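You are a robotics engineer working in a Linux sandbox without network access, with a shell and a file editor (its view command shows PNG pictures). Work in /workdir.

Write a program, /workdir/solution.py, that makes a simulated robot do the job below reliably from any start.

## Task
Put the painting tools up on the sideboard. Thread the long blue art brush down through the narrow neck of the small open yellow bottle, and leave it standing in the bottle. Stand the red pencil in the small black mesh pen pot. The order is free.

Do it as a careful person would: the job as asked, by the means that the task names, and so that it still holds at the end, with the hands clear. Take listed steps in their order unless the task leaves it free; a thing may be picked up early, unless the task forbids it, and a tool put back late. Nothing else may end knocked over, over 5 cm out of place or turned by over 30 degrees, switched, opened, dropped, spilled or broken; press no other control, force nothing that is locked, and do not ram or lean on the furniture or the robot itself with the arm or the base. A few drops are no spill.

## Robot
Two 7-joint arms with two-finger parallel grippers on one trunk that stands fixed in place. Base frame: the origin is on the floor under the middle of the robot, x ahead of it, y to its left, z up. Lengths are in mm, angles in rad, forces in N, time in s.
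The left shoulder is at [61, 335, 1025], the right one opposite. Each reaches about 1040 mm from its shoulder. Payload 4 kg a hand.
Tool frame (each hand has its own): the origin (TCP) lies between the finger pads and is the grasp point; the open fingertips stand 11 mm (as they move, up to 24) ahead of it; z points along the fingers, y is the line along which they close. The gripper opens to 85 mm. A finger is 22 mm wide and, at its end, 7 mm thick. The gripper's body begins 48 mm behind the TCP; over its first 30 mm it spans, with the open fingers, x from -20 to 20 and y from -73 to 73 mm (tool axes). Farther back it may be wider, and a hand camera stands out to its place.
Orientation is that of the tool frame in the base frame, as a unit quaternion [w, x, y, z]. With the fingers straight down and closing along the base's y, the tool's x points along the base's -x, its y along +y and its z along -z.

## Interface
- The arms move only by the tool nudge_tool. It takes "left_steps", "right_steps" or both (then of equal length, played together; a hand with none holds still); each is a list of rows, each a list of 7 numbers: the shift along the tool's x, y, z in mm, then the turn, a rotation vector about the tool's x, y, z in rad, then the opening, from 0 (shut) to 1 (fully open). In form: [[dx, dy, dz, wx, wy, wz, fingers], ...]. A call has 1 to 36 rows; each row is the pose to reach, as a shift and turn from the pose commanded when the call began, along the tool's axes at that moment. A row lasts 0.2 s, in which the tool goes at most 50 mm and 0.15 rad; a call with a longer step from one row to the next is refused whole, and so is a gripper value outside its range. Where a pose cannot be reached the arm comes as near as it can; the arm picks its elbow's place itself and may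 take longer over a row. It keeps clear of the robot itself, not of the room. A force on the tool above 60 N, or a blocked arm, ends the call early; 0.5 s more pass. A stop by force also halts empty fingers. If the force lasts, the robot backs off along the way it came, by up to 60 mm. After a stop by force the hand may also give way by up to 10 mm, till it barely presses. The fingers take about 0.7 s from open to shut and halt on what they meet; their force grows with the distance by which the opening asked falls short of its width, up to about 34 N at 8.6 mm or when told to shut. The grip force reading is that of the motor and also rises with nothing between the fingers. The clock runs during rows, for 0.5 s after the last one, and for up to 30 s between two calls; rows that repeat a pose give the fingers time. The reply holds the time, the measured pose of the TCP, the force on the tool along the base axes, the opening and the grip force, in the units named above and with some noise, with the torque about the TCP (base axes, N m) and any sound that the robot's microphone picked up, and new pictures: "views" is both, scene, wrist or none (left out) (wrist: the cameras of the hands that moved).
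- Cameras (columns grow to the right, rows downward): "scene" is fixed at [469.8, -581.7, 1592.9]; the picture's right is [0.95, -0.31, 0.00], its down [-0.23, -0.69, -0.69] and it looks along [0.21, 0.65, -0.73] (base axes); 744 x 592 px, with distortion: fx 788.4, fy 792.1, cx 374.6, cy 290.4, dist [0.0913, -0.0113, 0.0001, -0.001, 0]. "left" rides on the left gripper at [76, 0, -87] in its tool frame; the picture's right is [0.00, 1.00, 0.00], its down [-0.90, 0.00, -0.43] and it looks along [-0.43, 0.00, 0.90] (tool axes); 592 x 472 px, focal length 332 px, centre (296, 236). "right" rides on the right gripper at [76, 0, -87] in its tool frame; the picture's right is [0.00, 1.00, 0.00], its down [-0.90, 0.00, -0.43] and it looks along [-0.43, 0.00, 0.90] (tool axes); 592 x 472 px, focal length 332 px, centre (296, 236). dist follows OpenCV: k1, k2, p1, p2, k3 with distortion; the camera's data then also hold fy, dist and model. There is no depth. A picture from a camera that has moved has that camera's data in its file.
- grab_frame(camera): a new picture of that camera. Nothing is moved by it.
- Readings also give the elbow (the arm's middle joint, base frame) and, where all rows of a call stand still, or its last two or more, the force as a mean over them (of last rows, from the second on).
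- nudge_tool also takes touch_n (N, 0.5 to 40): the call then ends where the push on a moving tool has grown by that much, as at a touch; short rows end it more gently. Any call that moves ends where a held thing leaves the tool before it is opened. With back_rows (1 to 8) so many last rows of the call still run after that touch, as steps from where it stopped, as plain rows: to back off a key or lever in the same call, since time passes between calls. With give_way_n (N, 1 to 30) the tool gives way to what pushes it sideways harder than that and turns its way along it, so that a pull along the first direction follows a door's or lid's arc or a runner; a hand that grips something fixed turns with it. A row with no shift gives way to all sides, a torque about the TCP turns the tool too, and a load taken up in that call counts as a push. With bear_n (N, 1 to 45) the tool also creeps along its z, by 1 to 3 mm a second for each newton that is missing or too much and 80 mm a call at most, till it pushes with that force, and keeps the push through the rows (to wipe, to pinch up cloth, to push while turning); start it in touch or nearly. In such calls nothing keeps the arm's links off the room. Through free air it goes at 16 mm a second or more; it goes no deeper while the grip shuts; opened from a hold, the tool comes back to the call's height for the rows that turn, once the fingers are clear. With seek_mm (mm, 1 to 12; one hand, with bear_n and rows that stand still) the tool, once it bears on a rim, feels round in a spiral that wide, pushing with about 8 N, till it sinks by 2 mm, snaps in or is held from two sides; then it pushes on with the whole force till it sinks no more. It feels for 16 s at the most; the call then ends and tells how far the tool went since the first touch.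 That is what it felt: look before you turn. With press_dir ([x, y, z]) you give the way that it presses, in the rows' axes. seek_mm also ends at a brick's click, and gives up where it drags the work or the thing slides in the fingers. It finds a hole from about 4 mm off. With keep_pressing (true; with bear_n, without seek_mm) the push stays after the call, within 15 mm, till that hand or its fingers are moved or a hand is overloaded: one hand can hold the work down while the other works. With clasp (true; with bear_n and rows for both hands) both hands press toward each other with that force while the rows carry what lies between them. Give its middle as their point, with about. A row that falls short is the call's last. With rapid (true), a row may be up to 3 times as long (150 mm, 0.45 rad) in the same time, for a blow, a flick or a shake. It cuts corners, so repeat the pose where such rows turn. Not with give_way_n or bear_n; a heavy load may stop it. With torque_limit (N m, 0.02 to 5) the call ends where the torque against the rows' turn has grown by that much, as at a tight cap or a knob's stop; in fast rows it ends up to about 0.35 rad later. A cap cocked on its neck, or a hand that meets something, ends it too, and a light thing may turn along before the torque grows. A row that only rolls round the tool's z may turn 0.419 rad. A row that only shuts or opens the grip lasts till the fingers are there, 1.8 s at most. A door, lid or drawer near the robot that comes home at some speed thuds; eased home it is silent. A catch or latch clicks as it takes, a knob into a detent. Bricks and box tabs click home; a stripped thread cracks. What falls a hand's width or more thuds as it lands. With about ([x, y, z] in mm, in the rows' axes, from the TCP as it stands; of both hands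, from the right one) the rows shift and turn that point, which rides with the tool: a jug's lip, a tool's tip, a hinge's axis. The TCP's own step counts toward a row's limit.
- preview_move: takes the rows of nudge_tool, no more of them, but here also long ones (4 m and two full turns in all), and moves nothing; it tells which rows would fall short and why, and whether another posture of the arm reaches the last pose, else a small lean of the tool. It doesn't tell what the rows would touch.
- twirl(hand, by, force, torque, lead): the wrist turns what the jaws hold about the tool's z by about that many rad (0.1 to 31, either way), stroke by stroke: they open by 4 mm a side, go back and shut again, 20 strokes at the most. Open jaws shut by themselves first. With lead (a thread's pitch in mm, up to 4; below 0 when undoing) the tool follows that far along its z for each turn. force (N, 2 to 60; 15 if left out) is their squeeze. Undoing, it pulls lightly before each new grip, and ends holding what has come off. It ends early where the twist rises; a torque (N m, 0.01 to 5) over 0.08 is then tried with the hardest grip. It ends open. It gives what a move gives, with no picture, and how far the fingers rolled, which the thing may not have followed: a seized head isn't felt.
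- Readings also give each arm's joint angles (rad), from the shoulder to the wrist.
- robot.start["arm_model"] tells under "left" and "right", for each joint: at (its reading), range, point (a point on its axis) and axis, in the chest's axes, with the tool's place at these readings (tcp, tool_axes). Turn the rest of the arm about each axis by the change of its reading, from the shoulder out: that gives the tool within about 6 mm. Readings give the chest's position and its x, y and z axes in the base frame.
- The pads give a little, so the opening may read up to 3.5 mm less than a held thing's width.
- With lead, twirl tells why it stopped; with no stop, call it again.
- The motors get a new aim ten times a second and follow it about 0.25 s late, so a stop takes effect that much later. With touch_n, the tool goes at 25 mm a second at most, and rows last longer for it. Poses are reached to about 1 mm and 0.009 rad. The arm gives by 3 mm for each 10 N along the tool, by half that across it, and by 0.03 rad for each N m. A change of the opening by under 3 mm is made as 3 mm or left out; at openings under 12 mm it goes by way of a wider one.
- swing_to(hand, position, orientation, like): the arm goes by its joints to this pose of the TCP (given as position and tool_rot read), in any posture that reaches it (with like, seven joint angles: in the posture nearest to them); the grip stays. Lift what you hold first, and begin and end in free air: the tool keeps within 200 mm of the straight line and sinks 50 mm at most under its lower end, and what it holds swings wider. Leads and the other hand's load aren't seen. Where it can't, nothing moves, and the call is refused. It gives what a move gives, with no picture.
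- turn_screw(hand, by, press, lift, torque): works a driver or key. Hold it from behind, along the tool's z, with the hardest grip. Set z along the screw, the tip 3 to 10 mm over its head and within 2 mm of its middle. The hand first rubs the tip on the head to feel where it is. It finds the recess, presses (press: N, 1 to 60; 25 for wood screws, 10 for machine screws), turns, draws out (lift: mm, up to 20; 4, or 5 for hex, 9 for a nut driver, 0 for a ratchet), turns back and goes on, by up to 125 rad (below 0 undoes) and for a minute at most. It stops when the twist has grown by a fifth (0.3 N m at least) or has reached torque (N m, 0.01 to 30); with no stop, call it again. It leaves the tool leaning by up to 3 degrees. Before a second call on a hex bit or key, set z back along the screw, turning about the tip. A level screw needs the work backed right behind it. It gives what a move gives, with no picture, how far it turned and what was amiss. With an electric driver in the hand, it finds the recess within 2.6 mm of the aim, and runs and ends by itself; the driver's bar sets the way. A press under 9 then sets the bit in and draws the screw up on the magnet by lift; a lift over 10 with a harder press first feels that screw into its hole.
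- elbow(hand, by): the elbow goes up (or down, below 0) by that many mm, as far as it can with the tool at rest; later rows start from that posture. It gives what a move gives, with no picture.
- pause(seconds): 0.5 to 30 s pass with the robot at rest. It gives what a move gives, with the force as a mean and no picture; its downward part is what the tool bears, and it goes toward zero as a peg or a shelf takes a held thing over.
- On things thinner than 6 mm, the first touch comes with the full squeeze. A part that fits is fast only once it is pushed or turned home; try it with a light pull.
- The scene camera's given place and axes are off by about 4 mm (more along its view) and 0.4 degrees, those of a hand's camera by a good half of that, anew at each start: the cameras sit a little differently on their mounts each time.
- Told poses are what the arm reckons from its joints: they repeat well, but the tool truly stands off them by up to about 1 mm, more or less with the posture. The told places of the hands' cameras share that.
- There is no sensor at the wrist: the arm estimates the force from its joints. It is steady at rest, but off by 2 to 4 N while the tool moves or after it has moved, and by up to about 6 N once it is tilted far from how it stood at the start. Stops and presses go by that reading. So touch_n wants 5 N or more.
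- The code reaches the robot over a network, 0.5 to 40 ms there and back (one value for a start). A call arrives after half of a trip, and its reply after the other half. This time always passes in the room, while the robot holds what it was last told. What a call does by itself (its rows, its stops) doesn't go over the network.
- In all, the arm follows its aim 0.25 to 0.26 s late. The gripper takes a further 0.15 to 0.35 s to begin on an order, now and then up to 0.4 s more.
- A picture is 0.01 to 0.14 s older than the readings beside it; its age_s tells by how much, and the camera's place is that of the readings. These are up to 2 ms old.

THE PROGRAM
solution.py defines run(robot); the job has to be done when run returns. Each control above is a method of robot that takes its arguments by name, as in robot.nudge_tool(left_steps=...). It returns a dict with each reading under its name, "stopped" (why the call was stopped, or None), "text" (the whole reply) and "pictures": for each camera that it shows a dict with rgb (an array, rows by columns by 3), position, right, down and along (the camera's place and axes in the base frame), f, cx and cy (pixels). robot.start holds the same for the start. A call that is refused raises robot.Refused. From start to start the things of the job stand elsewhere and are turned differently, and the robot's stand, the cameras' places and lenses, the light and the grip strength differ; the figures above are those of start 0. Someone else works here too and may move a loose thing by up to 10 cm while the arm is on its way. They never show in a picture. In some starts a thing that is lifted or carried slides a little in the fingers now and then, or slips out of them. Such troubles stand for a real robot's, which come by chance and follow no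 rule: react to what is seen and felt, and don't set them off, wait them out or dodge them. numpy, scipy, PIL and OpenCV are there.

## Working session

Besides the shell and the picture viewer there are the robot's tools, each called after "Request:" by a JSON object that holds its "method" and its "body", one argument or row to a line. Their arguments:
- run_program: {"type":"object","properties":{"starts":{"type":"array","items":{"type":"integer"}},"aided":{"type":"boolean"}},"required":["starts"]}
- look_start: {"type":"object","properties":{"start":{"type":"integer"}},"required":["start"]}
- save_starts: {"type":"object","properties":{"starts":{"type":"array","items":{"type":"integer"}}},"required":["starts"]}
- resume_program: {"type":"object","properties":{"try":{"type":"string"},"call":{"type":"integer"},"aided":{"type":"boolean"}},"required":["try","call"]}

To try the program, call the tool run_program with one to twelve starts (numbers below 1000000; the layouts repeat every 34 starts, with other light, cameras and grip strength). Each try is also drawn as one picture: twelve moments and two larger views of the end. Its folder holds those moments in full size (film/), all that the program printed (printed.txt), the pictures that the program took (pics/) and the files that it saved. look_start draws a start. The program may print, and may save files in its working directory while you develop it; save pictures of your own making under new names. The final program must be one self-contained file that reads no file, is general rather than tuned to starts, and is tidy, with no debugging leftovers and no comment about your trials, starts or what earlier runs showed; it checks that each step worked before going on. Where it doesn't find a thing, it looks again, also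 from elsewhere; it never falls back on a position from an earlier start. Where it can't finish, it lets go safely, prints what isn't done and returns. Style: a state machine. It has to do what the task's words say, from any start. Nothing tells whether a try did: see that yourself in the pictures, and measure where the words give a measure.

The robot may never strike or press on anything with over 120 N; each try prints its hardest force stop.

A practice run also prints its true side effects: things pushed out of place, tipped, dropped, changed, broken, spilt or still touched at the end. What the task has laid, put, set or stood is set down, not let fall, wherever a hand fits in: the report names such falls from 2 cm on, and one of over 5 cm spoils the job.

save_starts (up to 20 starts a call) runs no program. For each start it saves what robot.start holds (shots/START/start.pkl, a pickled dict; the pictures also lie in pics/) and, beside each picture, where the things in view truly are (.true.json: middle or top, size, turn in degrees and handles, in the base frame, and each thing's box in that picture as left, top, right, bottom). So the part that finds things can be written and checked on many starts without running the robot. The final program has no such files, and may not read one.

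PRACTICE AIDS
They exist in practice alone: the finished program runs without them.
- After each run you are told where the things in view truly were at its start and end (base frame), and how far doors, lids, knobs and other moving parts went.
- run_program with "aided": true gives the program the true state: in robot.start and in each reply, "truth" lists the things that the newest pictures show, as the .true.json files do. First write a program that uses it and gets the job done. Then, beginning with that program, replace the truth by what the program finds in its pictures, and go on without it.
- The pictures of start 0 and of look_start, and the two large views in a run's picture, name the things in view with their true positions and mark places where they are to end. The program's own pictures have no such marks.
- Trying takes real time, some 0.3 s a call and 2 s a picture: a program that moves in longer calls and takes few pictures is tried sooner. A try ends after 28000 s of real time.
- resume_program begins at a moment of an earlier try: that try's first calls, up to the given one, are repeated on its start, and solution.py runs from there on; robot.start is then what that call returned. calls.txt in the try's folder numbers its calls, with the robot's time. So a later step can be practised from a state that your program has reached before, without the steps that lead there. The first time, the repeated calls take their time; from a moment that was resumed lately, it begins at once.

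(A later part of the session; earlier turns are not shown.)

```bash
cd /workdir && sed -n 900,1340p solution.py; cat runs/027_start2008/printed.txt
```

```text
        """A plain grasp if there is a good one, else the best of all that the arm can follow."""
        lying = self.lying
        ranked = [item for item in self.grasps(lying, (HOLD, HOLD - 12.0)) if item[0] < 4.0]
        for _ in range(2):
            for _, grasp in ranked[:12]:
                if grasp.hand.can_follow([grasp.above(lying, 130.0), grasp.pose(lying)]):
                    return grasp
            ranked = self.grasps(lying, np.arange(HOLD - 120.0, 220.0, 15.0),
                                 (0.0, -0.25, 0.25, -0.5, 0.5), (0.0, -0.3, 0.3, -0.55, 0.55))
        return None

    def approach(self):
        """Hovers over the rod till two looks agree on where it lies."""
        for _ in range(4):
            self.grasp, before = self.choose_grasp(), self.lying
            weak = self.grasp is None or self.grasp.strain(self.grasp.pose(before)) > WEAK
            if weak and not before.propped and self.drags < self.MAX_DRAGS:
                return self.drag
            if self.grasp is None:
                raise Setback("there is no way to take hold of it")
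            self.watcher.rest()
            self.hand.asked = OPEN
            outlook = replace(self.grasp, hold=max(self.grasp.hold, self.rod.length - 100.0))
            self.hand.travel(outlook.above(before, 130.0), self.world.posts())
            views = self.world.look(self.hand.name, self.watcher.name, "scene")
            if self.lies(views if before.propped else views[:1], 0.8):
                if self.lying.moved_from(before) < 20.0:
                    return self.descend
            elif not self.lies(views, 0.7):
                raise Setback("it is not where it was")
        raise Setback("it does not show clearly")

    def pulls(self, clearance):
        """Ways to draw the rod over bare top toward a shoulder, each as (cost, hand, its pose
        behind the rod, shift), the best first. Leaning far keeps the camera off the wall."""
        balls, posts, found = self.lying.balls(), self.world.posts(), []
        points = balls[:, :3]
        across = unit(np.cross(Z, points[-1] - points[0]))
        for hand, point, pitch in product(self.world.hands, points[2:-2], (0.8, 0.0)):
            yaw = hand.bearing(point)
            way = -np.sign(across @ heading(yaw)) * across
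            start = hand.eased(Pose.aimed(yaw, pitch, PINCH, point - BEHIND * way))
            if (way @ heading(yaw) > -0.5 or not hand.reaches(start)
                    or clearance(point - np.outer((BEHIND - 4.0, BEHIND + 4.0), way)) < 5.0):
                continue
            led = points[np.linalg.norm(points - point, axis=1) < 75.0]     # the rest can trail
            for length in np.arange(35.0, 100.0, 15.0):
                free = min(room(start.shifted(by * way).hull(SHUT), posts) for by in (0.0, length))
                if (free < 10.0 or clearance(led + length * way) < 15.0
                        or room(balls + np.append(0.4 * length * way, 0.0), posts) < 0.0):
                    break
                cost = np.linalg.norm(point - hand.shoulder) - 2.0 * length - 40.0 * pitch
                found.append((cost, hand, start, length * way))
        return sorted(found, key=lambda pull: pull[0])

    def drag(self):
        """Draws a rod that lies too far off for a firm grasp nearer, with the shut fingertips."""
        self.grasp, self.drags = None, self.drags + 1
        self.world.rest()
        views = self.world.look("scene", "left", "right")
        if not self.lies(views, 0.7):
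            raise Setback("it is not where it was")
        for _, hand, start, shift in self.pulls(bare_top(views))[:12]:
            above = hand.eased(start.shifted(70.0 * Z + BEHIND * unit(shift)))
            if hand.can_follow([above, start, start.shifted(shift)]):
                hand.grip(SHUT)
                hand.travel(above, self.world.posts())
                if hand.feel(start.shifted(14.0 * Z), 3.0):
                    raise Setback("the fingers came down on something")
                self.touch_down(hand, start)
                hand.move(hand.pose.shifted(2.5 * Z))
                hand.feel(hand.pose.shifted(shift), 4.0)
                hand.move(hand.eased(hand.pose.shifted(30.0 * Z - 10.0 * unit(shift))), step=8.0)
                return self.locate
        self.drags = self.MAX_DRAGS
        return self.approach

    def has_room(self):
        return self.grasp.room(self.lying, self.world.posts()) > 0.0

    def has_moved(self):
        """Takes a close look at the rod. A doubt that a look from above has settled is dropped."""
        before = self.lying
        view = self.world.look(self.hand.name, "scene")[0]
        seen = find_lying(view, self.rod)
        if seen and seen.fit >= SURE and seen.moved_from(before) < 12.0:
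            self.lying = seen
            return False
        if lying_fit(view, self.rod, before) > 0.85:
            return False
        doubted, self.doubted = self.doubted, before
        return doubted is None or doubted.moved_from(before) > 10.0

    def descend(self):
        """Comes down round the rod, with a look at it on the way."""
        if not self.has_room():
            return self.approach
        self.hand.asked = AJAR
        self.hand.travel(self.grasp.above(self.lying, 45.0), self.world.posts())
        if self.has_moved() or not self.has_room():
            self.back_off()
            return self.approach
        return self.pinch

    def touch_down(self, hand, pose):
        """Feels for the top with the fingertips, at about that pose."""
        half = hand.asked / 2 + 5.0
        corners = np.array([(x, y, 23.0) for x in (-10.0, 10.0) for y in (-half, half)])
        for _ in range(2):
            if not hand.feel(pose.shifted(-12.0 * Z), 1.2):
                if self.lying.propped:
                    return
                raise Setback("the fingers felt no top")
            if hand.pose.at(corners)[:, 2].min() < TOP + 2.5:
                return
        raise Setback("the fingers came down on something")

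    def pinch(self):
        """Shuts the fingers on the rod with their tips just above the top."""
        hand, pose = self.hand, self.grasp.pose(self.lying)
        hand.move(pose.shifted(12.0 * Z), step=15.0)
        self.touch_down(hand, pose)
        rise = 1.5 - abs(pose.axes[2, 1]) * (AJAR - 8.0) / 2
        hand.move(hand.pose.shifted(max(rise, 0.5) * Z))
        if self.has_moved():
            self.back_off(130.0)
            return self.approach
        hand.grip(SHUT)
        if not hand.holding:
            raise Setback("the fingers shut on nothing that fits")
        return self.lift

    def lift(self):
        """Notes how the rod lies in the fingers and raises it above the rims."""
        hand, foot = self.hand, self.grasp.foot
        ends = hand.pose.local(self.grasp.turned(self.lying).ends) * (1, 0, 1)
        self.foot, self.up = ends[foot], unit(ends[1 - foot] - ends[foot])
        self.doubted, self.drags, self.retries = None, 0, 0
        self.failed.clear()
        self.world.filled.pop(self.vessel, None)
        hand.move(hand.eased(hand.pose.shifted(25.0 * Z)), step=10.0)
        self.rise()
        return self.carry if self.well_held() else self.lay_down

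    # ---- the held rod

    def usable(self, foot, hold, up):
        """Whether a rod held so can reach the vessel's floor with the hand clear above the rim."""
        return foot in self.rod.feet and hold > self.vessel.depth + 16.0 and -0.55 < up[2] < 0.22

    def well_held(self):
        return self.usable(self.grasp.foot, (PINCH - self.foot) @ self.up, self.up)

    def load(self):
        """Points of the held rod in tool axes, also where they get if it sags in the fingers."""
        points = self.foot + np.linspace(0.0, self.rod.length, 16)[:, None] * self.up
        return PINCH + np.vstack([(points - PINCH) @ rotation(sag * Y) for sag in (-SAG, 0.0, SAG)])

    def convey(self, goal, about):
        """Moves the held rod past or over what stands on the sideboard."""
        self.hand.travel(goal, self.world.posts(), about, self.load())

    def aloft(self, pose):
        """The pose, raised till the rod is above the rims."""
        for _ in range(3):
            lack = self.world.carry_height() - pose.at(self.load())[:, 2].min()
            pose = self.hand.eased(pose.shifted(max(lack, 0.0) * Z))
        return pose

    def rise(self):
        goal = self.aloft(self.hand.pose)
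        if np.linalg.norm(goal.place - self.hand.pose.place) > 3.0:
            self.hand.move(goal, step=20.0)

    def upright(self, foot_at, yaw, lean=0.0):
        """The pose in which the held rod stands on that point, leaning away from the hand."""
        pose = Pose.aimed(yaw, np.pi / 2, self.foot, foot_at)
        wanted = np.cos(lean) * Z + np.sin(lean) * heading(yaw)
        return pose.turned(turn_between(pose.axes @ self.up, wanted), self.foot)

    def perch(self, yaw):
        """The point of the vessel's floor on which the foot is to stand."""
        return self.rim - self.vessel.depth * Z + self.vessel.perch * heading(yaw)

    def standing_poses(self, yaw):
        """The hand's poses with the rod over the vessel, on its floor, and leant to its rim."""
        return [self.upright(np.append(self.rim[:2], self.world.carry_height()), yaw),
                self.upright(self.perch(yaw), yaw),
                self.upright(self.perch(yaw), yaw, self.vessel.lean)]

    # ---- putting in

    def turn_upright(self):
        """Turns the rod into the arm's own plane, well over the sideboard, and stands it up."""
        hand = self.hand
        ahead = hand.bearing(hand.pose.place)
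        if abs(ahead - hand.pose.yaw) > 0.7:
            middle = self.foot + self.up * self.rod.length / 2
            place = hand.pose.at(middle)
            place[0] = np.mean([rim[0] for rim in self.world.rims.values()]) - 50.0
            self.convey(self.aloft(Pose.aimed(ahead, 0.0, middle, place)), middle)
        hand.raise_elbow()
        self.convey(self.standing_poses(hand.bearing(self.rim))[0], self.foot)

    def carry(self):
        """Brings the upright rod's foot over the vessel, and the other hand to watch it."""
        hand = self.hand
        self.watcher.rest()
        if hand.pose.axes[2, 2] < -0.7:
            self.turn_upright()
        posts = [post for post in self.world.posts() if np.any(post[0][:2] != self.rim[:2])]
        for inward in (0.3, 0.05, 0.55, -0.2, 0.8):
            self.yaw = hand.bearing(self.rim) - hand.side * inward
            poses = self.standing_poses(self.yaw)
            free = min(room(pose.hull(AJAR), posts) for pose in poses)
            if free > 10.0 and hand.can_follow(poses):
                self.convey(poses[0], self.foot)
                self.post_watcher()
                return self.align
        raise Setback(f"there is no way to bring it to the {self.vessel.name}")

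    def eye_pairs(self):
        """Pairs of poses from which the other hand sees the rim, clear of hand and vessels."""
        posts = self.world.posts()
        avoid = np.vstack([pose.hull(AJAR) for pose in self.standing_poses(self.yaw)])
        sights = ((310.0, 0.58), (300.0, 0.8), (380.0, 0.8))                # distance and dip
        sides = ((1.65, 0.95), (1.45, 0.85), (1.9, 1.25), (2.2, 1.55))      # turns from the hand
        for (distance, dip), turns in product(sights, sides):
            aim = CAMERA + distance * np.array([-np.sin(0.27), 0.0, np.cos(0.27)])
            eyes = [Pose.aimed(self.yaw + self.hand.side * turn, np.pi / 2 - dip + 0.27, aim,
                               self.rim + 35.0 * Z) for turn in turns]
            high = eyes[0].shifted(max(TOP + 290.0 - eyes[0].place[2], 0.0) * Z)
            balls = np.vstack([pose.hull(OPEN) for pose in high.route(eyes)])
            if (room(balls, posts) > 25.0 and gap(balls, avoid) > 25.0
                    and all(self.watcher.posture(pose) is not None for pose in (high, *eyes))):
                yield high, eyes

    def post_watcher(self):
        watcher = self.watcher
        for high, self.eyes in self.eye_pairs():
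            watcher.swing(high)
            if watcher.can_follow(self.eyes):
                return
        raise Setback(f"there is no place from which to watch the {self.vessel.name}")

    def watch(self):
        """Pictures from both eye poses, the newest last, and the rim that they agree on."""
        watcher, vessel = self.watcher, self.vessel
        self.eyes.sort(key=lambda eye: np.linalg.norm(eye.place - watcher.pose.place))
        watcher.raise_elbow()
        views = []
        for eye in self.eyes:
            if np.linalg.norm(eye.place - watcher.pose.place) > 5.0:
                watcher.move(eye, about=eye.local(self.rim) if views else PINCH)
            views.append(self.world.view(watcher.name))
            if found := find_vessel(views[-1], vessel, near=self.rim):
                views[-1].rims[vessel] = found[0]
        if all(view.rims for view in views):
            rim, miss = nearest_point([(view.place, unit(view.rims[vessel] - view.place))
                                       for view in views])
            if miss < 0.2 * vessel.bore and abs(rim[2] - TOP - vessel.height) < 12.0:
                return views, rim
        return views, None

    def sight_held(self, views):
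        """Where the held rod's paint ends below the fingers and the way down the rod, or None."""
        pose = self.hand.pose
        return find_raised(views, self.rod, pose.at(PINCH), -pose.axes @ self.up, 30.0)

    def align(self):
        """Measures rod and rim in the same pictures and sets the foot just over the opening."""
        hand = self.hand
        for _ in range(6):
            views, rim = self.watch()
            if rim is None:
                self.world.look("scene", self.watcher.name)
                rim, seen = self.rim, None
            else:
                self.world.rims[self.vessel], seen = rim, self.sight_held(views)
            if seen is not None:
                end, down = seen
                foot = end + self.rod.bare[self.grasp.foot] * down
                self.foot, self.up = hand.pose.local(foot), -down @ hand.pose.axes
                if not self.well_held():
                    return self.lay_down
            if np.linalg.norm((rim - hand.pose.at(PINCH))[:2]) > 45.0:
                self.rise()
                return self.carry
            if seen is None:
                continue
            error = foot - rim
            if (np.linalg.norm(error[:2]) < 0.13 * self.vessel.bore and error[2] < 25.0
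                    and angle_between(down, -Z) < 0.03):
                return self.enter
            hand.move(self.upright(rim + 18.0 * Z, self.yaw), about=self.foot, step=12.0)
        raise Setback(f"cannot line it up with the {self.vessel.name}")

    def enter(self):
        """Lowers the foot through the opening and checks that the rod runs through it."""
        if not self.hand.feel(self.upright(self.rim - 25.0 * Z, self.yaw), 3.0):
            views, rim = self.watch()
            seen = self.sight_held(views)
            if rim is not None and seen is not None:
                end, down = seen
                miss = end + down * (rim[2] - end[2]) / down[2] - rim
                if np.linalg.norm(miss) < 0.5 * self.vessel.bore and angle_between(down, -Z) < 0.08:
                    return self.lower
        self.rise()
        return self.align

    def lower(self):
        """Goes down till the foot is felt on the floor, with the vessel still round it."""
        hand, floor = self.hand, self.perch(self.yaw)
        touched = (hand.feel(self.upright(floor + 12.0 * Z, self.yaw), 4.0)
                   or hand.feel(self.upright(floor - 12.0 * Z, self.yaw), 1.0))
        if touched and hand.pose.at(self.foot)[2] < floor[2] + 30.0:
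            rim = self.watch()[1]
            if rim is None or np.linalg.norm((rim - self.rim)[:2]) < self.vessel.bore:
                return self.release
        self.rise()
        return self.align

    def release(self):
        """Leans the rod to the rim, lets go and draws back."""
        hand = self.hand
        leant = self.upright(hand.pose.at(self.foot) + Z, self.yaw, self.vessel.lean)
        hand.move(leant, about=self.foot, step=8.0)
        self.world.filled[self.vessel] = self.rod
        hand.grip(16.0)
        hand.grip(AJAR)
        self.back_off()
        return self.verify

    def verify(self):
        """Checks that the rod stands by itself, and draws both hands back."""
        if not self.stands(self.watch()[0]):
            raise Setback(f"it is not seen standing in the {self.vessel.name}")
        self.world.rest()
        return None

    def recheck(self):
        """Checks that the rod still stands, now that the hands are clear."""
        self.world.rest()
        return None if self.stands(self.world.look("scene", "left", "right"), 1) else self.search

    # ---- setbacks

    def beds(self, clearance):
        """Poses that lay the held rod on bare top, where it can be taken well; nearest first."""
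        hand, beds = self.hand, []
        pitch = np.clip(np.arctan2(self.up[2], self.up[0]), -0.4, 0.4)
        places = lattice((TOP + 4.0) * Z, X, (600, 760), Y, (-400, 400), 20.0).reshape(-1, 3)
        for place, yaw in product(places, np.arange(-4, 5) * np.pi / 4):
            if clearance(place[None]) < 45.0 or abs(yaw - hand.bearing(place)) > 3.3:
                continue
            offsets = (self.foot - PINCH) @ self.up + np.array([0.0, self.rod.length])
            ends = place + np.outer(offsets, heading(yaw))
            lying = Lying(ends[::-1] if self.grasp.foot else ends, 1.0)
            if clearance(lying.balls()[:, :3]) > 30.0:
                cost = np.linalg.norm(place - hand.pose.place) + 80.0 * abs(yaw - hand.pose.yaw)
                beds.append((cost, lying, Pose.aimed(yaw, pitch, PINCH, place)))
        for _, lying, pose in sorted(beds, key=lambda bed: bed[0]):
            if (angle_between(hand.eased(pose).axes[:, 2], pose.axes[:, 2]) < 0.05
                    and room(pose.hull(AJAR), self.world.posts()) > 25.0
                    and any(cost < 4.0 for cost, _ in self.grasps(lying, (HOLD,)))):
                yield pose

    def lay_down(self):
        """Puts the held rod back on the sideboard, to take it afresh."""
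        hand = self.hand
        self.rise()
        self.watcher.rest()
        for pose in islice(self.beds(bare_top(self.world.look("scene", self.watcher.name))), 8):
            above = self.aloft(pose)
            if hand.can_follow([above, pose]):
                self.convey(above, self.foot)
                self.set_down(pose.shifted(-12.0 * Z))
                return self.locate
        raise Setback("there is no place to lay it down")

    def set_down(self, goal):
        """Goes toward the goal till something bears the rod, lets go and comes up again."""
        hand = self.hand
        if hand.feel(goal, 2.5):
            hand.move(hand.pose.shifted(1.5 * Z))
        hand.grip(AJAR)
        self.back_off()

    def back_off(self, by=85.0):
        hand = self.hand
        hand.move(hand.eased(hand.pose.shifted(-by * hand.pose.axes[:, 2])), step=18.0)

    def recover(self):
        """Gets the hands clear and starts over from what they hold."""
        if self.holding:
            self.retries += 1
            self.rise()
            self.watcher.rest()
            self.world.look("scene", self.watcher.name)
            return self.carry if self.retries < 2 and self.well_held() else self.lay_down
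        if self.grasp and self.foot is None:
            self.failed.append((self.hand, self.grasp.foot, self.grasp.hold))
        if self.grasp and self.hand.asked != OPEN:
            self.hand.grip(AJAR)
            self.back_off()
        return self.locate

    def give_up(self):
        """Sets down what is held and draws the hands back."""
        with suppress(Setback):
            if self.holding:
                self.lay_down()
        with suppress(Setback):
            if self.holding:
                self.set_down(self.hand.pose.shifted((TOP + 15.0 - self.hand.pose.place[2]) * Z))
        for hand in self.world.hands:
            with suppress(Setback):
                if not hand.holding:
                    hand.rest()


def run(robot):
    world = Room(robot)
    jobs = [Job(world, PENCIL, POT), Job(world, BRUSH, BOTTLE)]
    for job in jobs + jobs:         # the second round checks each job, or takes it up again
        job.run()
    for job in jobs:
        if job.done:
            print(f"Done: the {job.rod.name} stands in the {job.vessel.name}.")
        else:
            print(f"Not done: the {job.rod.name} does not stand in the {job.vessel.name}.")
The pencil: it left the fingers.
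The pencil: it left the fingers.
The art brush: it left the fingers.
The art brush: it left the fingers.
Done: the pencil stands in the pen pot.
Done: the art brush stands in the yellow bottle.
```

Request:
{"method": "run_program", "body": {
  "starts": [2011,2012,2013,2014,2015,2016,2017,2018,2019,2020,2021,2022]
}}

```text
start 2011: the program ran to its end; ended at 206 s after 129 calls; force stops 0; side effects: none; picture: runs/028_start2011/film.png
truly, at the start (base frame, mm): pencil middle [680.0, -120.0, 804.0], turned 0.0 degrees; pen pot middle [750.0, -220.0, 849.0], turned 0.0 degrees; art brush middle [700.0, 170.0, 805.0], turned 0.0 degrees; gum bottle middle [720.0, 20.0, 847.0], turned 0.0 degrees; index card middle [620.0, 300.0, 800.0], turned -86.0 degrees
truly, at the end (base frame, mm): pencil middle [777.0, -206.0, 889.0], turned -154.0 degrees; pen pot middle [750.0, -220.0, 849.0], turned 0.0 degrees; art brush middle [727.0, 13.0, 916.0], turned -45.0 degrees; gum bottle middle [720.0, 20.0, 847.0], turned 0.0 degrees; index card middle [620.0, 300.0, 800.0], turned -86.0 degrees; spray bottle trigger middle [844.0, -406.0, 1025.0], turned to -0.0 degrees (shut 0.0, open 20.0); sponge middle [630.0, -400.0, 816.0]; rubber stamp middle [640.0, 460.0, 839.0], turned -80.0 degrees; spray bottle middle [850.0, -370.0, 935.0], turned 80.0 degrees
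truly, parts that move: spray bottle trigger turns from 0 (shut) to 20 (open) degrees: -0 at the start, -0 to -0 on the way, -0 at the end; top sideboard drawer slides from 0 (shut) to 308 (open) mm: 0 at the start, 0 to 0 on the way, 0 at the end; right sideboard door turns from 0 (shut) to 108 (open) degrees: 0 at the start, 0 to 0 on the way, 0 at the end; middle sideboard drawer slides from 0 (shut) to 308 (open) mm: 0 at the start, 0 to 0 on the way, 0 at the end
Done: the pencil stands in the pen pot.
Done: the art brush stands in the yellow bottle.

start 2012: the program ran to its end; ended at 218 s after 129 calls; force stops 0; side effects: none; picture: runs/028_start2012/film.png
truly, at the start (base frame, mm): pencil middle [680.0, -220.0, 804.0], turned 0.0 degrees; pen pot middle [750.0, -320.0, 849.0], turned 0.0 degrees; art brush middle [700.0, 70.0, 805.0], turned 0.0 degrees; gum bottle middle [720.0, -80.0, 847.0], turned 0.0 degrees; index card middle [620.0, 200.0, 800.0], turned -86.0 degrees; rubber stamp middle [640.0, 360.0, 839.0], turned -80.0 degrees
truly, at the end (base frame, mm): pencil middle [779.0, -314.0, 889.0], turned -163.0 degrees; pen pot middle [749.0, -320.0, 849.0], turned 0.0 degrees; art brush middle [730.0, -88.0, 914.0], turned -37.0 degrees; gum bottle middle [721.0, -80.0, 847.0], turned 0.0 degrees; rubber stamp middle [640.0, 360.0, 839.0], turned -80.0 degrees; index card middle [620.0, 200.0, 800.0], turned -86.0 degrees; spray bottle trigger middle [844.0, -506.0, 1025.0], turned to -0.0 degrees (shut 0.0, open 20.0); sponge middle [630.0, -500.0, 816.0]; ink pad middle [790.0, 360.0, 808.0], turned -90.0 degrees
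truly, parts that move: spray bottle trigger turns from 0 (shut) to 20 (open) degrees: -0 at the start, -0 to -0 on the way, -0 at the end; top sideboard drawer slides from 0 (shut) to 308 (open) mm: 0 at the start, 0 to 0 on the way, 0 at the end; right sideboard door turns from 0 (shut) to 108 (open) degrees: 0 at the start, 0 to 0 on the way, 0 at the end; middle sideboard drawer slides from 0 (shut) to 308 (open) mm: 0 at the start, 0 to 0 on the way, 0 at the end
Done: the pencil stands in the pen pot.
Done: the art brush stands in the yellow bottle.

start 2013: the program ran to its end; ended at 224 s after 148 calls; force stops 0; side effects: none; picture: runs/028_start2013/film.png
truly, at the start (base frame, mm): pencil middle [680.0, -120.0, 804.0], turned 0.0 degrees; pen pot middle [750.0, -220.0, 849.0], turned 0.0 degrees; art brush middle [700.0, 170.0, 805.0], turned 0.0 degrees; gum bottle middle [720.0, 20.0, 847.0], turned 0.0 degrees
truly, at the end (base frame, mm): pencil middle [778.0, -206.0, 889.0], turned -154.0 degrees; pen pot middle [751.0, -220.0, 849.0], turned 0.0 degrees; art brush middle [730.0, 12.0, 914.0], turned -36.0 degrees; gum bottle middle [721.0, 20.0, 847.0], turned 0.0 degrees; index card middle [620.0, 300.0, 800.0], turned -86.0 degrees; spray bottle trigger middle [844.0, -406.0, 1025.0], turned to -0.0 degrees (shut 0.0, open 20.0); sponge middle [630.0, -400.0, 816.0]; rubber stamp middle [640.0, 460.0, 839.0], turned -80.0 degrees; spray bottle middle [850.0, -370.0, 935.0], turned 80.0 degrees
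truly, parts that move: spray bottle trigger turns from 0 (shut) to 20 (open) degrees: -0 at the start, -0 to -0 on the way, -0 at the end; top sideboard drawer slides from 0 (shut) to 308 (open) mm: 0 at the start, 0 to 0 on the way, 0 at the end; right sideboard door turns from 0 (shut) to 108 (open) degrees: 0 at the start, 0 to 0 on the way, 0 at the end; middle sideboard drawer slides from 0 (shut) to 308 (open) mm: 0 at the start, 0 to 0 on the way, 0 at the end
Done: the pencil stands in the pen pot.
Done: the art brush stands in the yellow bottle.

start 2014: the program ran to its end; ended at 260 s after 172 calls; force stops 0; side effects: none; picture: runs/028_start2014/film.png
truly, at the start (base frame, mm): pencil middle [680.0, -70.0, 804.0], turned 0.0 degrees; pen pot middle [750.0, -170.0, 849.0], turned 0.0 degrees; art brush middle [700.0, 220.0, 805.0], turned 0.0 degrees; gum bottle middle [720.0, 70.0, 847.0], turned 0.0 degrees
truly, at the end (base frame, mm): pencil middle [777.0, -155.0, 888.0], turned -152.0 degrees; pen pot middle [750.0, -170.0, 849.0], turned 0.0 degrees; art brush middle [727.0, 66.0, 916.0], turned -35.0 degrees; gum bottle middle [720.0, 71.0, 847.0], turned 0.0 degrees; spray bottle trigger middle [844.0, -356.0, 1025.0], turned to -0.0 degrees (shut 0.0, open 20.0); sponge middle [630.0, -350.0, 816.0]; index card middle [620.0, 350.0, 800.0], turned -86.0 degrees; rubber stamp middle [640.0, 510.0, 839.0], turned -80.0 degrees; spray bottle middle [850.0, -320.0, 935.0], turned 80.0 degrees
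truly, parts that move: spray bottle trigger turns from 0 (shut) to 20 (open) degrees: -0 at the start, -0 to -0 on the way, -0 at the end; top sideboard drawer slides from 0 (shut) to 308 (open) mm: 0 at the start, 0 to 0 on the way, 0 at the end; right sideboard door turns from 0 (shut) to 108 (open) degrees: 0 at the start, 0 to 0 on the way, 0 at the end; middle sideboard drawer slides from 0 (shut) to 308 (open) mm: 0 at the start, 0 to 0 on the way, 0 at the end
The pencil: it left the fingers.
Done: the pencil stands in the pen pot.
Done: the art brush stands in the yellow bottle.

start 2015: the program ran to its end; ended at 218 s after 129 calls; force stops 0; side effects: none; picture: runs/028_start2015/film.png
truly, at the start (base frame, mm): pencil middle [680.0, -170.0, 804.0], turned 0.0 degrees; pen pot middle [750.0, -270.0, 849.0], turned 0.0 degrees; art brush middle [700.0, 120.0, 805.0], turned 0.0 degrees; gum bottle middle [720.0, -30.0, 847.0], turned 0.0 degrees
truly, at the end (base frame, mm): pencil middle [778.0, -259.0, 889.0], turned -156.0 degrees; pen pot middle [750.0, -270.0, 849.0], turned 0.0 degrees; art brush middle [727.0, -37.0, 916.0], turned -46.0 degrees; gum bottle middle [720.0, -30.0, 847.0], turned 0.0 degrees; index card middle [620.0, 250.0, 800.0], turned -86.0 degrees; rubber stamp middle [640.0, 410.0, 839.0], turned -80.0 degrees; spray bottle trigger middle [844.0, -456.0, 1025.0], turned to -0.0 degrees (shut 0.0, open 20.0); sponge middle [630.0, -450.0, 816.0]
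truly, parts that move: spray bottle trigger turns from 0 (shut) to 20 (open) degrees: -0 at the start, -0 to -0 on the way, -0 at the end; top sideboard drawer slides from 0 (shut) to 308 (open) mm: 0 at the start, 0 to 0 on the way, 0 at the end; right sideboard door turns from 0 (shut) to 108 (open) degrees: 0 at the start, 0 to 0 on the way, 0 at the end; middle sideboard drawer slides from 0 (shut) to 308 (open) mm: 0 at the start, 0 to 0 on the way, 0 at the end
Done: the pencil stands in the pen pot.
Done: the art brush stands in the yellow bottle.

start 2016: the program ran to its end; ended at 209 s after 129 calls; force stops 0; side effects: none; picture: runs/028_start2016/film.png
truly, at the start (base frame, mm): pencil middle [680.0, -120.0, 804.0], turned 0.0 degrees; pen pot middle [750.0, -220.0, 849.0], turned 0.0 degrees; art brush middle [700.0, 170.0, 805.0], turned 0.0 degrees; gum bottle middle [720.0, 20.0, 847.0], turned 0.0 degrees
truly, at the end (base frame, mm): pencil middle [778.0, -206.0, 889.0], turned -155.0 degrees; pen pot middle [750.0, -220.0, 849.0], turned 0.0 degrees; art brush middle [725.0, 14.0, 916.0], turned -49.0 degrees; gum bottle middle [719.0, 21.0, 847.0], turned 0.0 degrees; index card middle [620.0, 300.0, 800.0], turned -86.0 degrees; spray bottle trigger middle [844.0, -406.0, 1025.0], turned to -0.0 degrees (shut 0.0, open 20.0); sponge middle [630.0, -400.0, 816.0]; rubber stamp middle [640.0, 460.0, 839.0], turned -80.0 degrees; spray bottle middle [850.0, -370.0, 935.0], turned 80.0 degrees
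truly, parts that move: spray bottle trigger turns from 0 (shut) to 20 (open) degrees: -0 at the start, -0 to -0 on the way, -0 at the end; top sideboard drawer slides from 0 (shut) to 308 (open) mm: 0 at the start, 0 to 0 on the way, 0 at the end; right sideboard door turns from 0 (shut) to 108 (open) degrees: 0 at the start, 0 to 0 on the way, 0 at the end; middle sideboard drawer slides from 0 (shut) to 308 (open) mm: 0 at the start, 0 to 0 on the way, 0 at the end
Done: the pencil stands in the pen pot.
Done: the art brush stands in the yellow bottle.

start 2017: the program ran to its end; ended at 331 s after 215 calls; force stops 0; side effects: none; picture: runs/028_start2017/film.png
truly, at the start (base frame, mm): pencil middle [680.0, -220.0, 804.0], turned 0.0 degrees; pen pot middle [750.0, -320.0, 849.0], turned 0.0 degrees; art brush middle [700.0, 70.0, 805.0], turned 0.0 degrees; gum bottle middle [720.0, -80.0, 847.0], turned 0.0 degrees
truly, at the end (base frame, mm): pencil middle [778.0, -311.0, 889.0], turned -161.0 degrees; pen pot middle [749.0, -320.0, 849.0], turned 0.0 degrees; art brush middle [727.0, -88.0, 916.0], turned -52.0 degrees; gum bottle middle [721.0, -81.0, 847.0], turned 0.0 degrees; rubber stamp middle [640.0, 360.0, 839.0], turned -80.0 degrees; index card middle [620.0, 200.0, 800.0], turned -86.0 degrees; spray bottle trigger middle [844.0, -506.0, 1025.0], turned to -0.0 degrees (shut 0.0, open 20.0); sponge middle [630.0, -500.0, 816.0]; ink pad middle [790.0, 360.0, 808.0], turned -90.0 degrees
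truly, parts that move: spray bottle trigger turns from 0 (shut) to 20 (open) degrees: -0 at the start, -0 to -0 on the way, -0 at the end; top sideboard drawer slides from 0 (shut) to 308 (open) mm: 0 at the start, 0 to 0 on the way, 0 at the end; right sideboard door turns from 0 (shut) to 108 (open) degrees: 0 at the start, 0 to 0 on the way, 0 at the end; middle sideboard drawer slides from 0 (shut) to 308 (open) mm: 0 at the start, 0 to 0 on the way, 0 at the end
The pencil: it left the fingers.
The pencil: it left the fingers.
The pencil: it left the fingers.
Done: the pencil stands in the pen pot.
Done: the art brush stands in the yellow bottle.

start 2018: the program ran to its end; ended at 351 s after 224 calls; force stops 0; side effects: none; picture: runs/028_start2018/film.png
truly, at the start (base frame, mm): pencil middle [680.0, -70.0, 804.0], turned 0.0 degrees; pen pot middle [750.0, -170.0, 849.0], turned 0.0 degrees; art brush middle [700.0, 220.0, 805.0], turned 0.0 degrees; gum bottle middle [720.0, 70.0, 847.0], turned 0.0 degrees; sponge middle [630.0, -350.0, 816.0]
truly, at the end (base frame, mm): pencil middle [777.0, -154.0, 889.0], turned -151.0 degrees; pen pot middle [750.0, -170.0, 849.0], turned 0.0 degrees; art brush middle [728.0, 65.0, 916.0], turned -33.0 degrees; gum bottle middle [720.0, 69.0, 847.0], turned 0.0 degrees; spray bottle trigger middle [844.0, -356.0, 1025.0], turned to -0.0 degrees (shut 0.0, open 20.0); sponge middle [630.0, -350.0, 816.0]; index card middle [620.0, 350.0, 800.0], turned -86.0 degrees; rubber stamp middle [640.0, 510.0, 839.0], turned -80.0 degrees; spray bottle middle [850.0, -320.0, 935.0], turned 80.0 degrees
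truly, parts that move: spray bottle trigger turns from 0 (shut) to 20 (open) degrees: -0 at the start, -0 to -0 on the way, -0 at the end; top sideboard drawer slides from 0 (shut) to 308 (open) mm: 0 at the start, 0 to 0 on the way, 0 at the end; right sideboard door turns from 0 (shut) to 108 (open) degrees: 0 at the start, 0 to 0 on the way, 0 at the end; middle sideboard drawer slides from 0 (shut) to 308 (open) mm: 0 at the start, 0 to 0 on the way, 0 at the end
The pencil: it left the fingers.
The pencil: it left the fingers.
The pencil: it left the fingers.
The pencil: it left the fingers.
Done: the pencil stands in the pen pot.
Done: the art brush stands in the yellow bottle.

start 2019: the program ran to its end; ended at 242 s after 152 calls; force stops 0; side effects: none; picture: runs/028_start2019/film.png
truly, at the start (base frame, mm): pencil middle [680.0, -120.0, 804.0], turned 0.0 degrees; pen pot middle [750.0, -220.0, 849.0], turned 0.0 degrees; art brush middle [700.0, 170.0, 805.0], turned 0.0 degrees; gum bottle middle [720.0, 20.0, 847.0], turned 0.0 degrees; index card middle [620.0, 300.0, 800.0], turned -86.0 degrees
truly, at the end (base frame, mm): pencil middle [778.0, -207.0, 889.0], turned -153.0 degrees; pen pot middle [750.0, -220.0, 849.0], turned 0.0 degrees; art brush middle [726.0, 14.0, 916.0], turned -37.0 degrees; gum bottle middle [719.0, 20.0, 847.0], turned 0.0 degrees; index card middle [620.0, 300.0, 800.0], turned -86.0 degrees; spray bottle trigger middle [844.0, -406.0, 1025.0], turned to -0.0 degrees (shut 0.0, open 20.0); sponge middle [630.0, -400.0, 816.0]; rubber stamp middle [640.0, 460.0, 839.0], turned -80.0 degrees; spray bottle middle [850.0, -370.0, 935.0], turned 80.0 degrees
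truly, parts that move: spray bottle trigger turns from 0 (shut) to 20 (open) degrees: -0 at the start, -0 to -0 on the way, -0 at the end; top sideboard drawer slides from 0 (shut) to 308 (open) mm: 0 at the start, 0 to 0 on the way, 0 at the end; right sideboard door turns from 0 (shut) to 108 (open) degrees: 0 at the start, 0 to 0 on the way, 0 at the end; middle sideboard drawer slides from 0 (shut) to 308 (open) mm: 0 at the start, 0 to 0 on the way, 0 at the end
The art brush: it left the fingers.
Done: the pencil stands in the pen pot.
Done: the art brush stands in the yellow bottle.

start 2020: the program ran to its end; ended at 224 s after 148 calls; force stops 0; side effects: none; picture: runs/028_start2020/film.png
truly, at the start (base frame, mm): pencil middle [680.0, -120.0, 804.0], turned 0.0 degrees; pen pot middle [750.0, -220.0, 849.0], turned 0.0 degrees; art brush middle [700.0, 170.0, 805.0], turned 0.0 degrees; gum bottle middle [720.0, 20.0, 847.0], turned 0.0 degrees; sponge middle [630.0, -400.0, 816.0]
truly, at the end (base frame, mm): pencil middle [778.0, -207.0, 889.0], turned -153.0 degrees; pen pot middle [750.0, -220.0, 849.0], turned 0.0 degrees; art brush middle [728.0, 11.0, 916.0], turned -43.0 degrees; gum bottle middle [721.0, 19.0, 847.0], turned 0.0 degrees; index card middle [620.0, 300.0, 800.0], turned -86.0 degrees; spray bottle trigger middle [844.0, -406.0, 1025.0], turned to -0.0 degrees (shut 0.0, open 20.0); sponge middle [630.0, -400.0, 816.0]; rubber stamp middle [640.0, 460.0, 839.0], turned -80.0 degrees; spray bottle middle [850.0, -370.0, 935.0], turned 80.0 degrees
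truly, parts that move: spray bottle trigger turns from 0 (shut) to 20 (open) degrees: -0 at the start, -0 to -0 on the way, -0 at the end; top sideboard drawer slides from 0 (shut) to 308 (open) mm: 0 at the start, 0 to 0 on the way, 0 at the end; right sideboard door turns from 0 (shut) to 108 (open) degrees: 0 at the start, 0 to 0 on the way, 0 at the end; middle sideboard drawer slides from 0 (shut) to 308 (open) mm: 0 at the start, 0 to 0 on the way, 0 at the end
Done: the pencil stands in the pen pot.
Done: the art brush stands in the yellow bottle.

start 2021: the program ran to its end; ended at 346 s after 243 calls; force stops 0; side effects: none; picture: runs/028_start2021/film.png
truly, at the start (base frame, mm): pencil middle [680.0, -120.0, 804.0], turned 0.0 degrees; pen pot middle [750.0, -220.0, 849.0], turned 0.0 degrees; art brush middle [700.0, 170.0, 805.0], turned 0.0 degrees; gum bottle middle [720.0, 20.0, 847.0], turned 0.0 degrees; index card middle [620.0, 300.0, 800.0], turned -86.0 degrees
truly, at the end (base frame, mm): pencil middle [736.0, -227.0, 875.0], turned 32.0 degrees; pen pot middle [750.0, -220.0, 849.0], turned 0.0 degrees; art brush middle [729.0, 11.0, 913.0], turned -39.0 degrees; gum bottle middle [720.0, 20.0, 847.0], turned 0.0 degrees; index card middle [620.0, 300.0, 800.0], turned -86.0 degrees; spray bottle trigger middle [844.0, -406.0, 1025.0], turned to -0.0 degrees (shut 0.0, open 20.0); sponge middle [630.0, -400.0, 816.0]; rubber stamp middle [640.0, 460.0, 839.0], turned -80.0 degrees; spray bottle middle [850.0, -370.0, 935.0], turned 80.0 degrees
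truly, parts that move: spray bottle trigger turns from 0 (shut) to 20 (open) degrees: -0 at the start, -0 to -0 on the way, -0 at the end; top sideboard drawer slides from 0 (shut) to 308 (open) mm: 0 at the start, 0 to 0 on the way, 0 at the end; right sideboard door turns from 0 (shut) to 108 (open) degrees: 0 at the start, 0 to 0 on the way, 0 at the end; middle sideboard drawer slides from 0 (shut) to 308 (open) mm: 0 at the start, 0 to 0 on the way, 0 at the end
The pencil: it left the fingers.
The pencil: the left arm was stopped on its way.
The pencil: it left the fingers.
The art brush: it left the fingers.
The art brush: it left the fingers.
The art brush: it left the fingers.
The art brush: it left the fingers.
Done: the pencil stands in the pen pot.
Done: the art brush stands in the yellow bottle.

start 2022: the program ran to its end; ended at 209 s after 129 calls; force stops 0; side effects: none; picture: runs/028_start2022/film.png
truly, at the start (base frame, mm): pencil middle [680.0, -120.0, 804.0], turned 0.0 degrees; pen pot middle [750.0, -220.0, 849.0], turned 0.0 degrees; art brush middle [700.0, 170.0, 805.0], turned 0.0 degrees; gum bottle middle [720.0, 20.0, 847.0], turned 0.0 degrees; index card middle [620.0, 300.0, 800.0], turned -86.0 degrees; sponge middle [630.0, -400.0, 816.0]
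truly, at the end (base frame, mm): pencil middle [779.0, -207.0, 889.0], turned -158.0 degrees; pen pot middle [751.0, -220.0, 849.0], turned 0.0 degrees; art brush middle [727.0, 13.0, 916.0], turned -41.0 degrees; gum bottle middle [720.0, 20.0, 847.0], turned 0.0 degrees; index card middle [620.0, 300.0, 800.0], turned -86.0 degrees; spray bottle trigger middle [844.0, -406.0, 1025.0], turned to -0.0 degrees (shut 0.0, open 20.0); sponge middle [630.0, -400.0, 816.0]; rubber stamp middle [640.0, 460.0, 839.0], turned -80.0 degrees; spray bottle middle [850.0, -370.0, 935.0], turned 80.0 degrees
truly, parts that move: spray bottle trigger turns from 0 (shut) to 20 (open) degrees: -0 at the start, -0 to -0 on the way, -0 at the end; top sideboard drawer slides from 0 (shut) to 308 (open) mm: 0 at the start, 0 to 0 on the way, 0 at the end; right sideboard door turns from 0 (shut) to 108 (open) degrees: 0 at the start, 0 to 0 on the way, 0 at the end; middle sideboard drawer slides from 0 (shut) to 308 (open) mm: 0 at the start, 0 to 0 on the way, 0 at the end
Done: the pencil stands in the pen pot.
Done: the art brush stands in the yellow bottle.
```

View /workdir/runs/028_start2021/film.png

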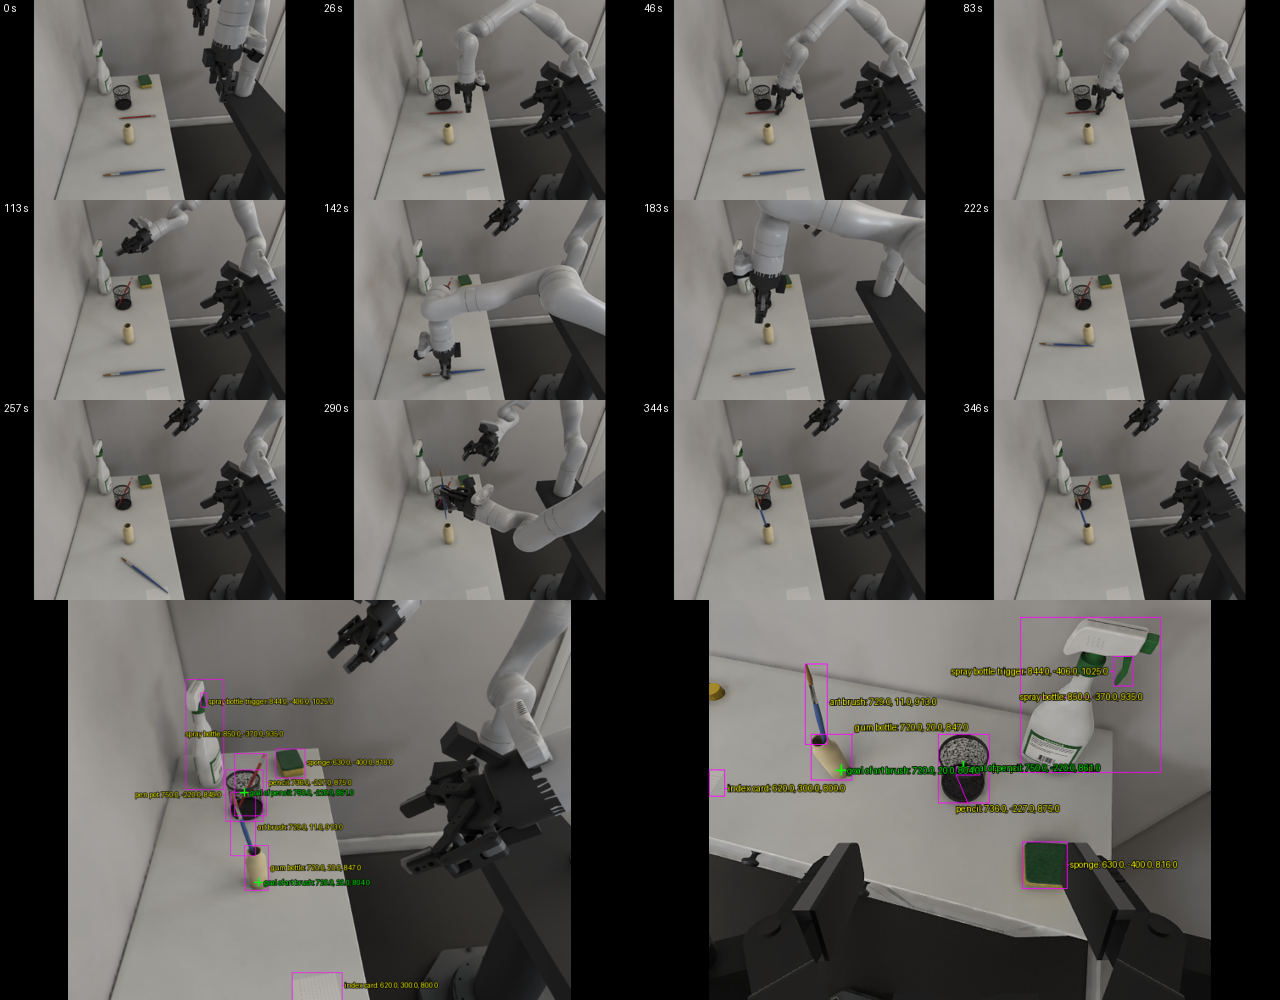

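```bash
cd /workdir && cut -c1-220 runs/028_start2021/calls.txt | sed -n 1,130p; ls runs/028_start2021/film; ls runs/028_start2021/pics | grep png | head -80 | tr '\n' ' '
```

```text
1 6.7 s swing_to
2 13.0 s swing_to
3 13.0 s grab_frame
4 13.2 s grab_frame
5 13.3 s grab_frame
6 16.6 s preview_move
7 21.7 s nudge_tool
8 23.2 s nudge_tool
9 23.3 s grab_frame
10 23.4 s grab_frame
11 23.4 s grab_frame
12 26.3 s nudge_tool
13 26.3 s grab_frame
14 26.4 s grab_frame
15 29.1 s nudge_tool
16 29.1 s preview_move
17 30.6 s nudge_tool
18 30.6 s grab_frame
19 30.7 s grab_frame
20 30.8 s grab_frame
21 34.4 s preview_move
22 35.7 s nudge_tool
23 35.7 s grab_frame
24 35.8 s grab_frame
25 35.9 s grab_frame
26 39.2 s nudge_tool
27 39.2 s grab_frame
28 39.3 s grab_frame
29 41.9 s nudge_tool
30 44.9 s nudge_tool
31 45.8 s nudge_tool
32 45.8 s grab_frame
33 45.9 s grab_frame
34 48.7 s nudge_tool
35 50.0 s nudge_tool
36 51.5 s nudge_tool
37 53.2 s nudge_tool
38 54.9 s nudge_tool
39 56.6 s nudge_tool
40 63.1 s swing_to
41 63.1 s grab_frame
42 63.2 s grab_frame
43 63.3 s grab_frame
44 67.1 s preview_move
45 72.3 s nudge_tool
46 73.8 s nudge_tool
47 73.8 s grab_frame
48 73.9 s grab_frame
49 74.0 s grab_frame
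50 77.3 s nudge_tool
51 77.3 s grab_frame
52 77.4 s grab_frame
53 79.9 s nudge_tool
54 83.0 s nudge_tool
55 83.9 s nudge_tool
56 83.9 s grab_frame
57 84.0 s grab_frame
58 86.3 s nudge_tool
59 87.6 s nudge_tool
60 90.2 s nudge_tool
61 95.3 s nudge_tool
62 96.6 s nudge_tool
63 97.4 s elbow
64 100.3 s nudge_tool
65 100.3 s preview_move
66 101.8 s nudge_tool
67 107.3 s swing_to
68 112.8 s swing_to
69 112.8 s grab_frame
70 113.0 s grab_frame
71 113.8 s preview_move
72 114.7 s nudge_tool
73 116.0 s nudge_tool
74 117.8 s nudge_tool
75 119.3 s nudge_tool
76 124.2 s swing_to
77 124.2 s grab_frame
78 124.3 s grab_frame
79 124.3 s grab_frame
80 126.0 s grab_frame
81 126.1 s grab_frame
82 126.2 s grab_frame
83 128.8 s preview_move
84 131.9 s nudge_tool
85 131.9 s grab_frame
86 132.0 s grab_frame
87 132.2 s grab_frame
88 135.7 s nudge_tool
89 135.7 s grab_frame
90 135.8 s grab_frame
91 137.9 s nudge_tool
92 141.4 s nudge_tool
93 142.3 s nudge_tool
94 142.3 s grab_frame
95 142.4 s grab_frame
96 144.6 s nudge_tool
97 145.9 s nudge_tool
98 148.1 s nudge_tool
99 149.7 s nudge_tool
100 151.4 s nudge_tool
101 153.1 s nudge_tool
102 157.9 s swing_to
103 157.9 s grab_frame
104 158.0 s grab_frame
105 158.1 s grab_frame
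106 160.3 s preview_move
107 163.5 s nudge_tool
108 163.5 s grab_frame
109 163.6 s grab_frame
110 163.7 s grab_frame
111 166.3 s nudge_tool
112 166.3 s grab_frame
113 166.4 s grab_frame
114 168.3 s nudge_tool
115 172.0 s nudge_tool
116 172.9 s nudge_tool
117 172.9 s grab_frame
118 173.0 s grab_frame
119 175.2 s nudge_tool
120 176.6 s nudge_tool
121 178.5 s nudge_tool
122 180.0 s nudge_tool
123 181.7 s nudge_tool
124 182.8 s nudge_tool
125 184.6 s nudge_tool
126 189.4 s swing_to
127 189.4 s grab_frame
128 189.5 s grab_frame
129 189.6 s grab_frame
130 191.6 s preview_move
00_0s.png
01_26s.png
02_46s.png
03_83s.png
04_113s.png
05_142s.png
06_183s.png
07_222s.png
08_257s.png
09_290s.png
10_344s.png
11_346s.png
000_left.png 000_right.png 000_scene.png 005_scene.png 006_left.png 007_right.png 012_right.png 013_left.png 014_scene.png 016_right.png 017_scene.png 021_right.png 022_left.png 023_scene.png 026_right.png 027_left.png 029_scene.png 031_right.png 032_scene.png 037_right.png 038_scene.png 049_scene.png 050_left.png 051_right.png 056_right.png 057_left.png 058_scene.png 060_right.png 061_scene.png 066_right.png 067_scene.png 083_scene.png 084_left.png 092_scene.png 093_left.png 094_right.png 095_scene.png 096_left.png 097_right.png 100_left.png 101_right.png 102_scene.png 104_left.png 105_scene.png 109_left.png 110_scene.png 119_scene.png 120_left.png 121_right.png 124_left.png 125_right.png 126_scene.png 128_left.png 129_scene.png 133_left.png 134_scene.png 144_scene.png 145_left.png 146_right.png 149_left.png 150_right.png 151_scene.png 153_left.png 154_scene.png 158_left.png 159_scene.png 170_scene.png 171_left.png 172_right.png 175_left.png 176_right.png 177_scene.png 179_left.png 180_scene.png 184_left.png 185_scene.png 189_scene.png 190_right.png 197_scene.png 198_left.png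 
```

```bash
cd /workdir && python3 -c "
from PIL import Image
d='runs/028_start2021/pics/'
ims=[Image.open(d+n).convert('RGB') for n in ('083_scene.png','084_left.png','092_scene.png','094_right.png')]
W=max(i.width for i in ims);H=max(i.height for i in ims)
o=Image.new('RGB',(2*W,2*H))
for k,i in enumerate(ims):o.paste(i,((k%2)*W,(k//2)*H))
o.save('dev/look_2021.png')"
```

```text
(no output)
```

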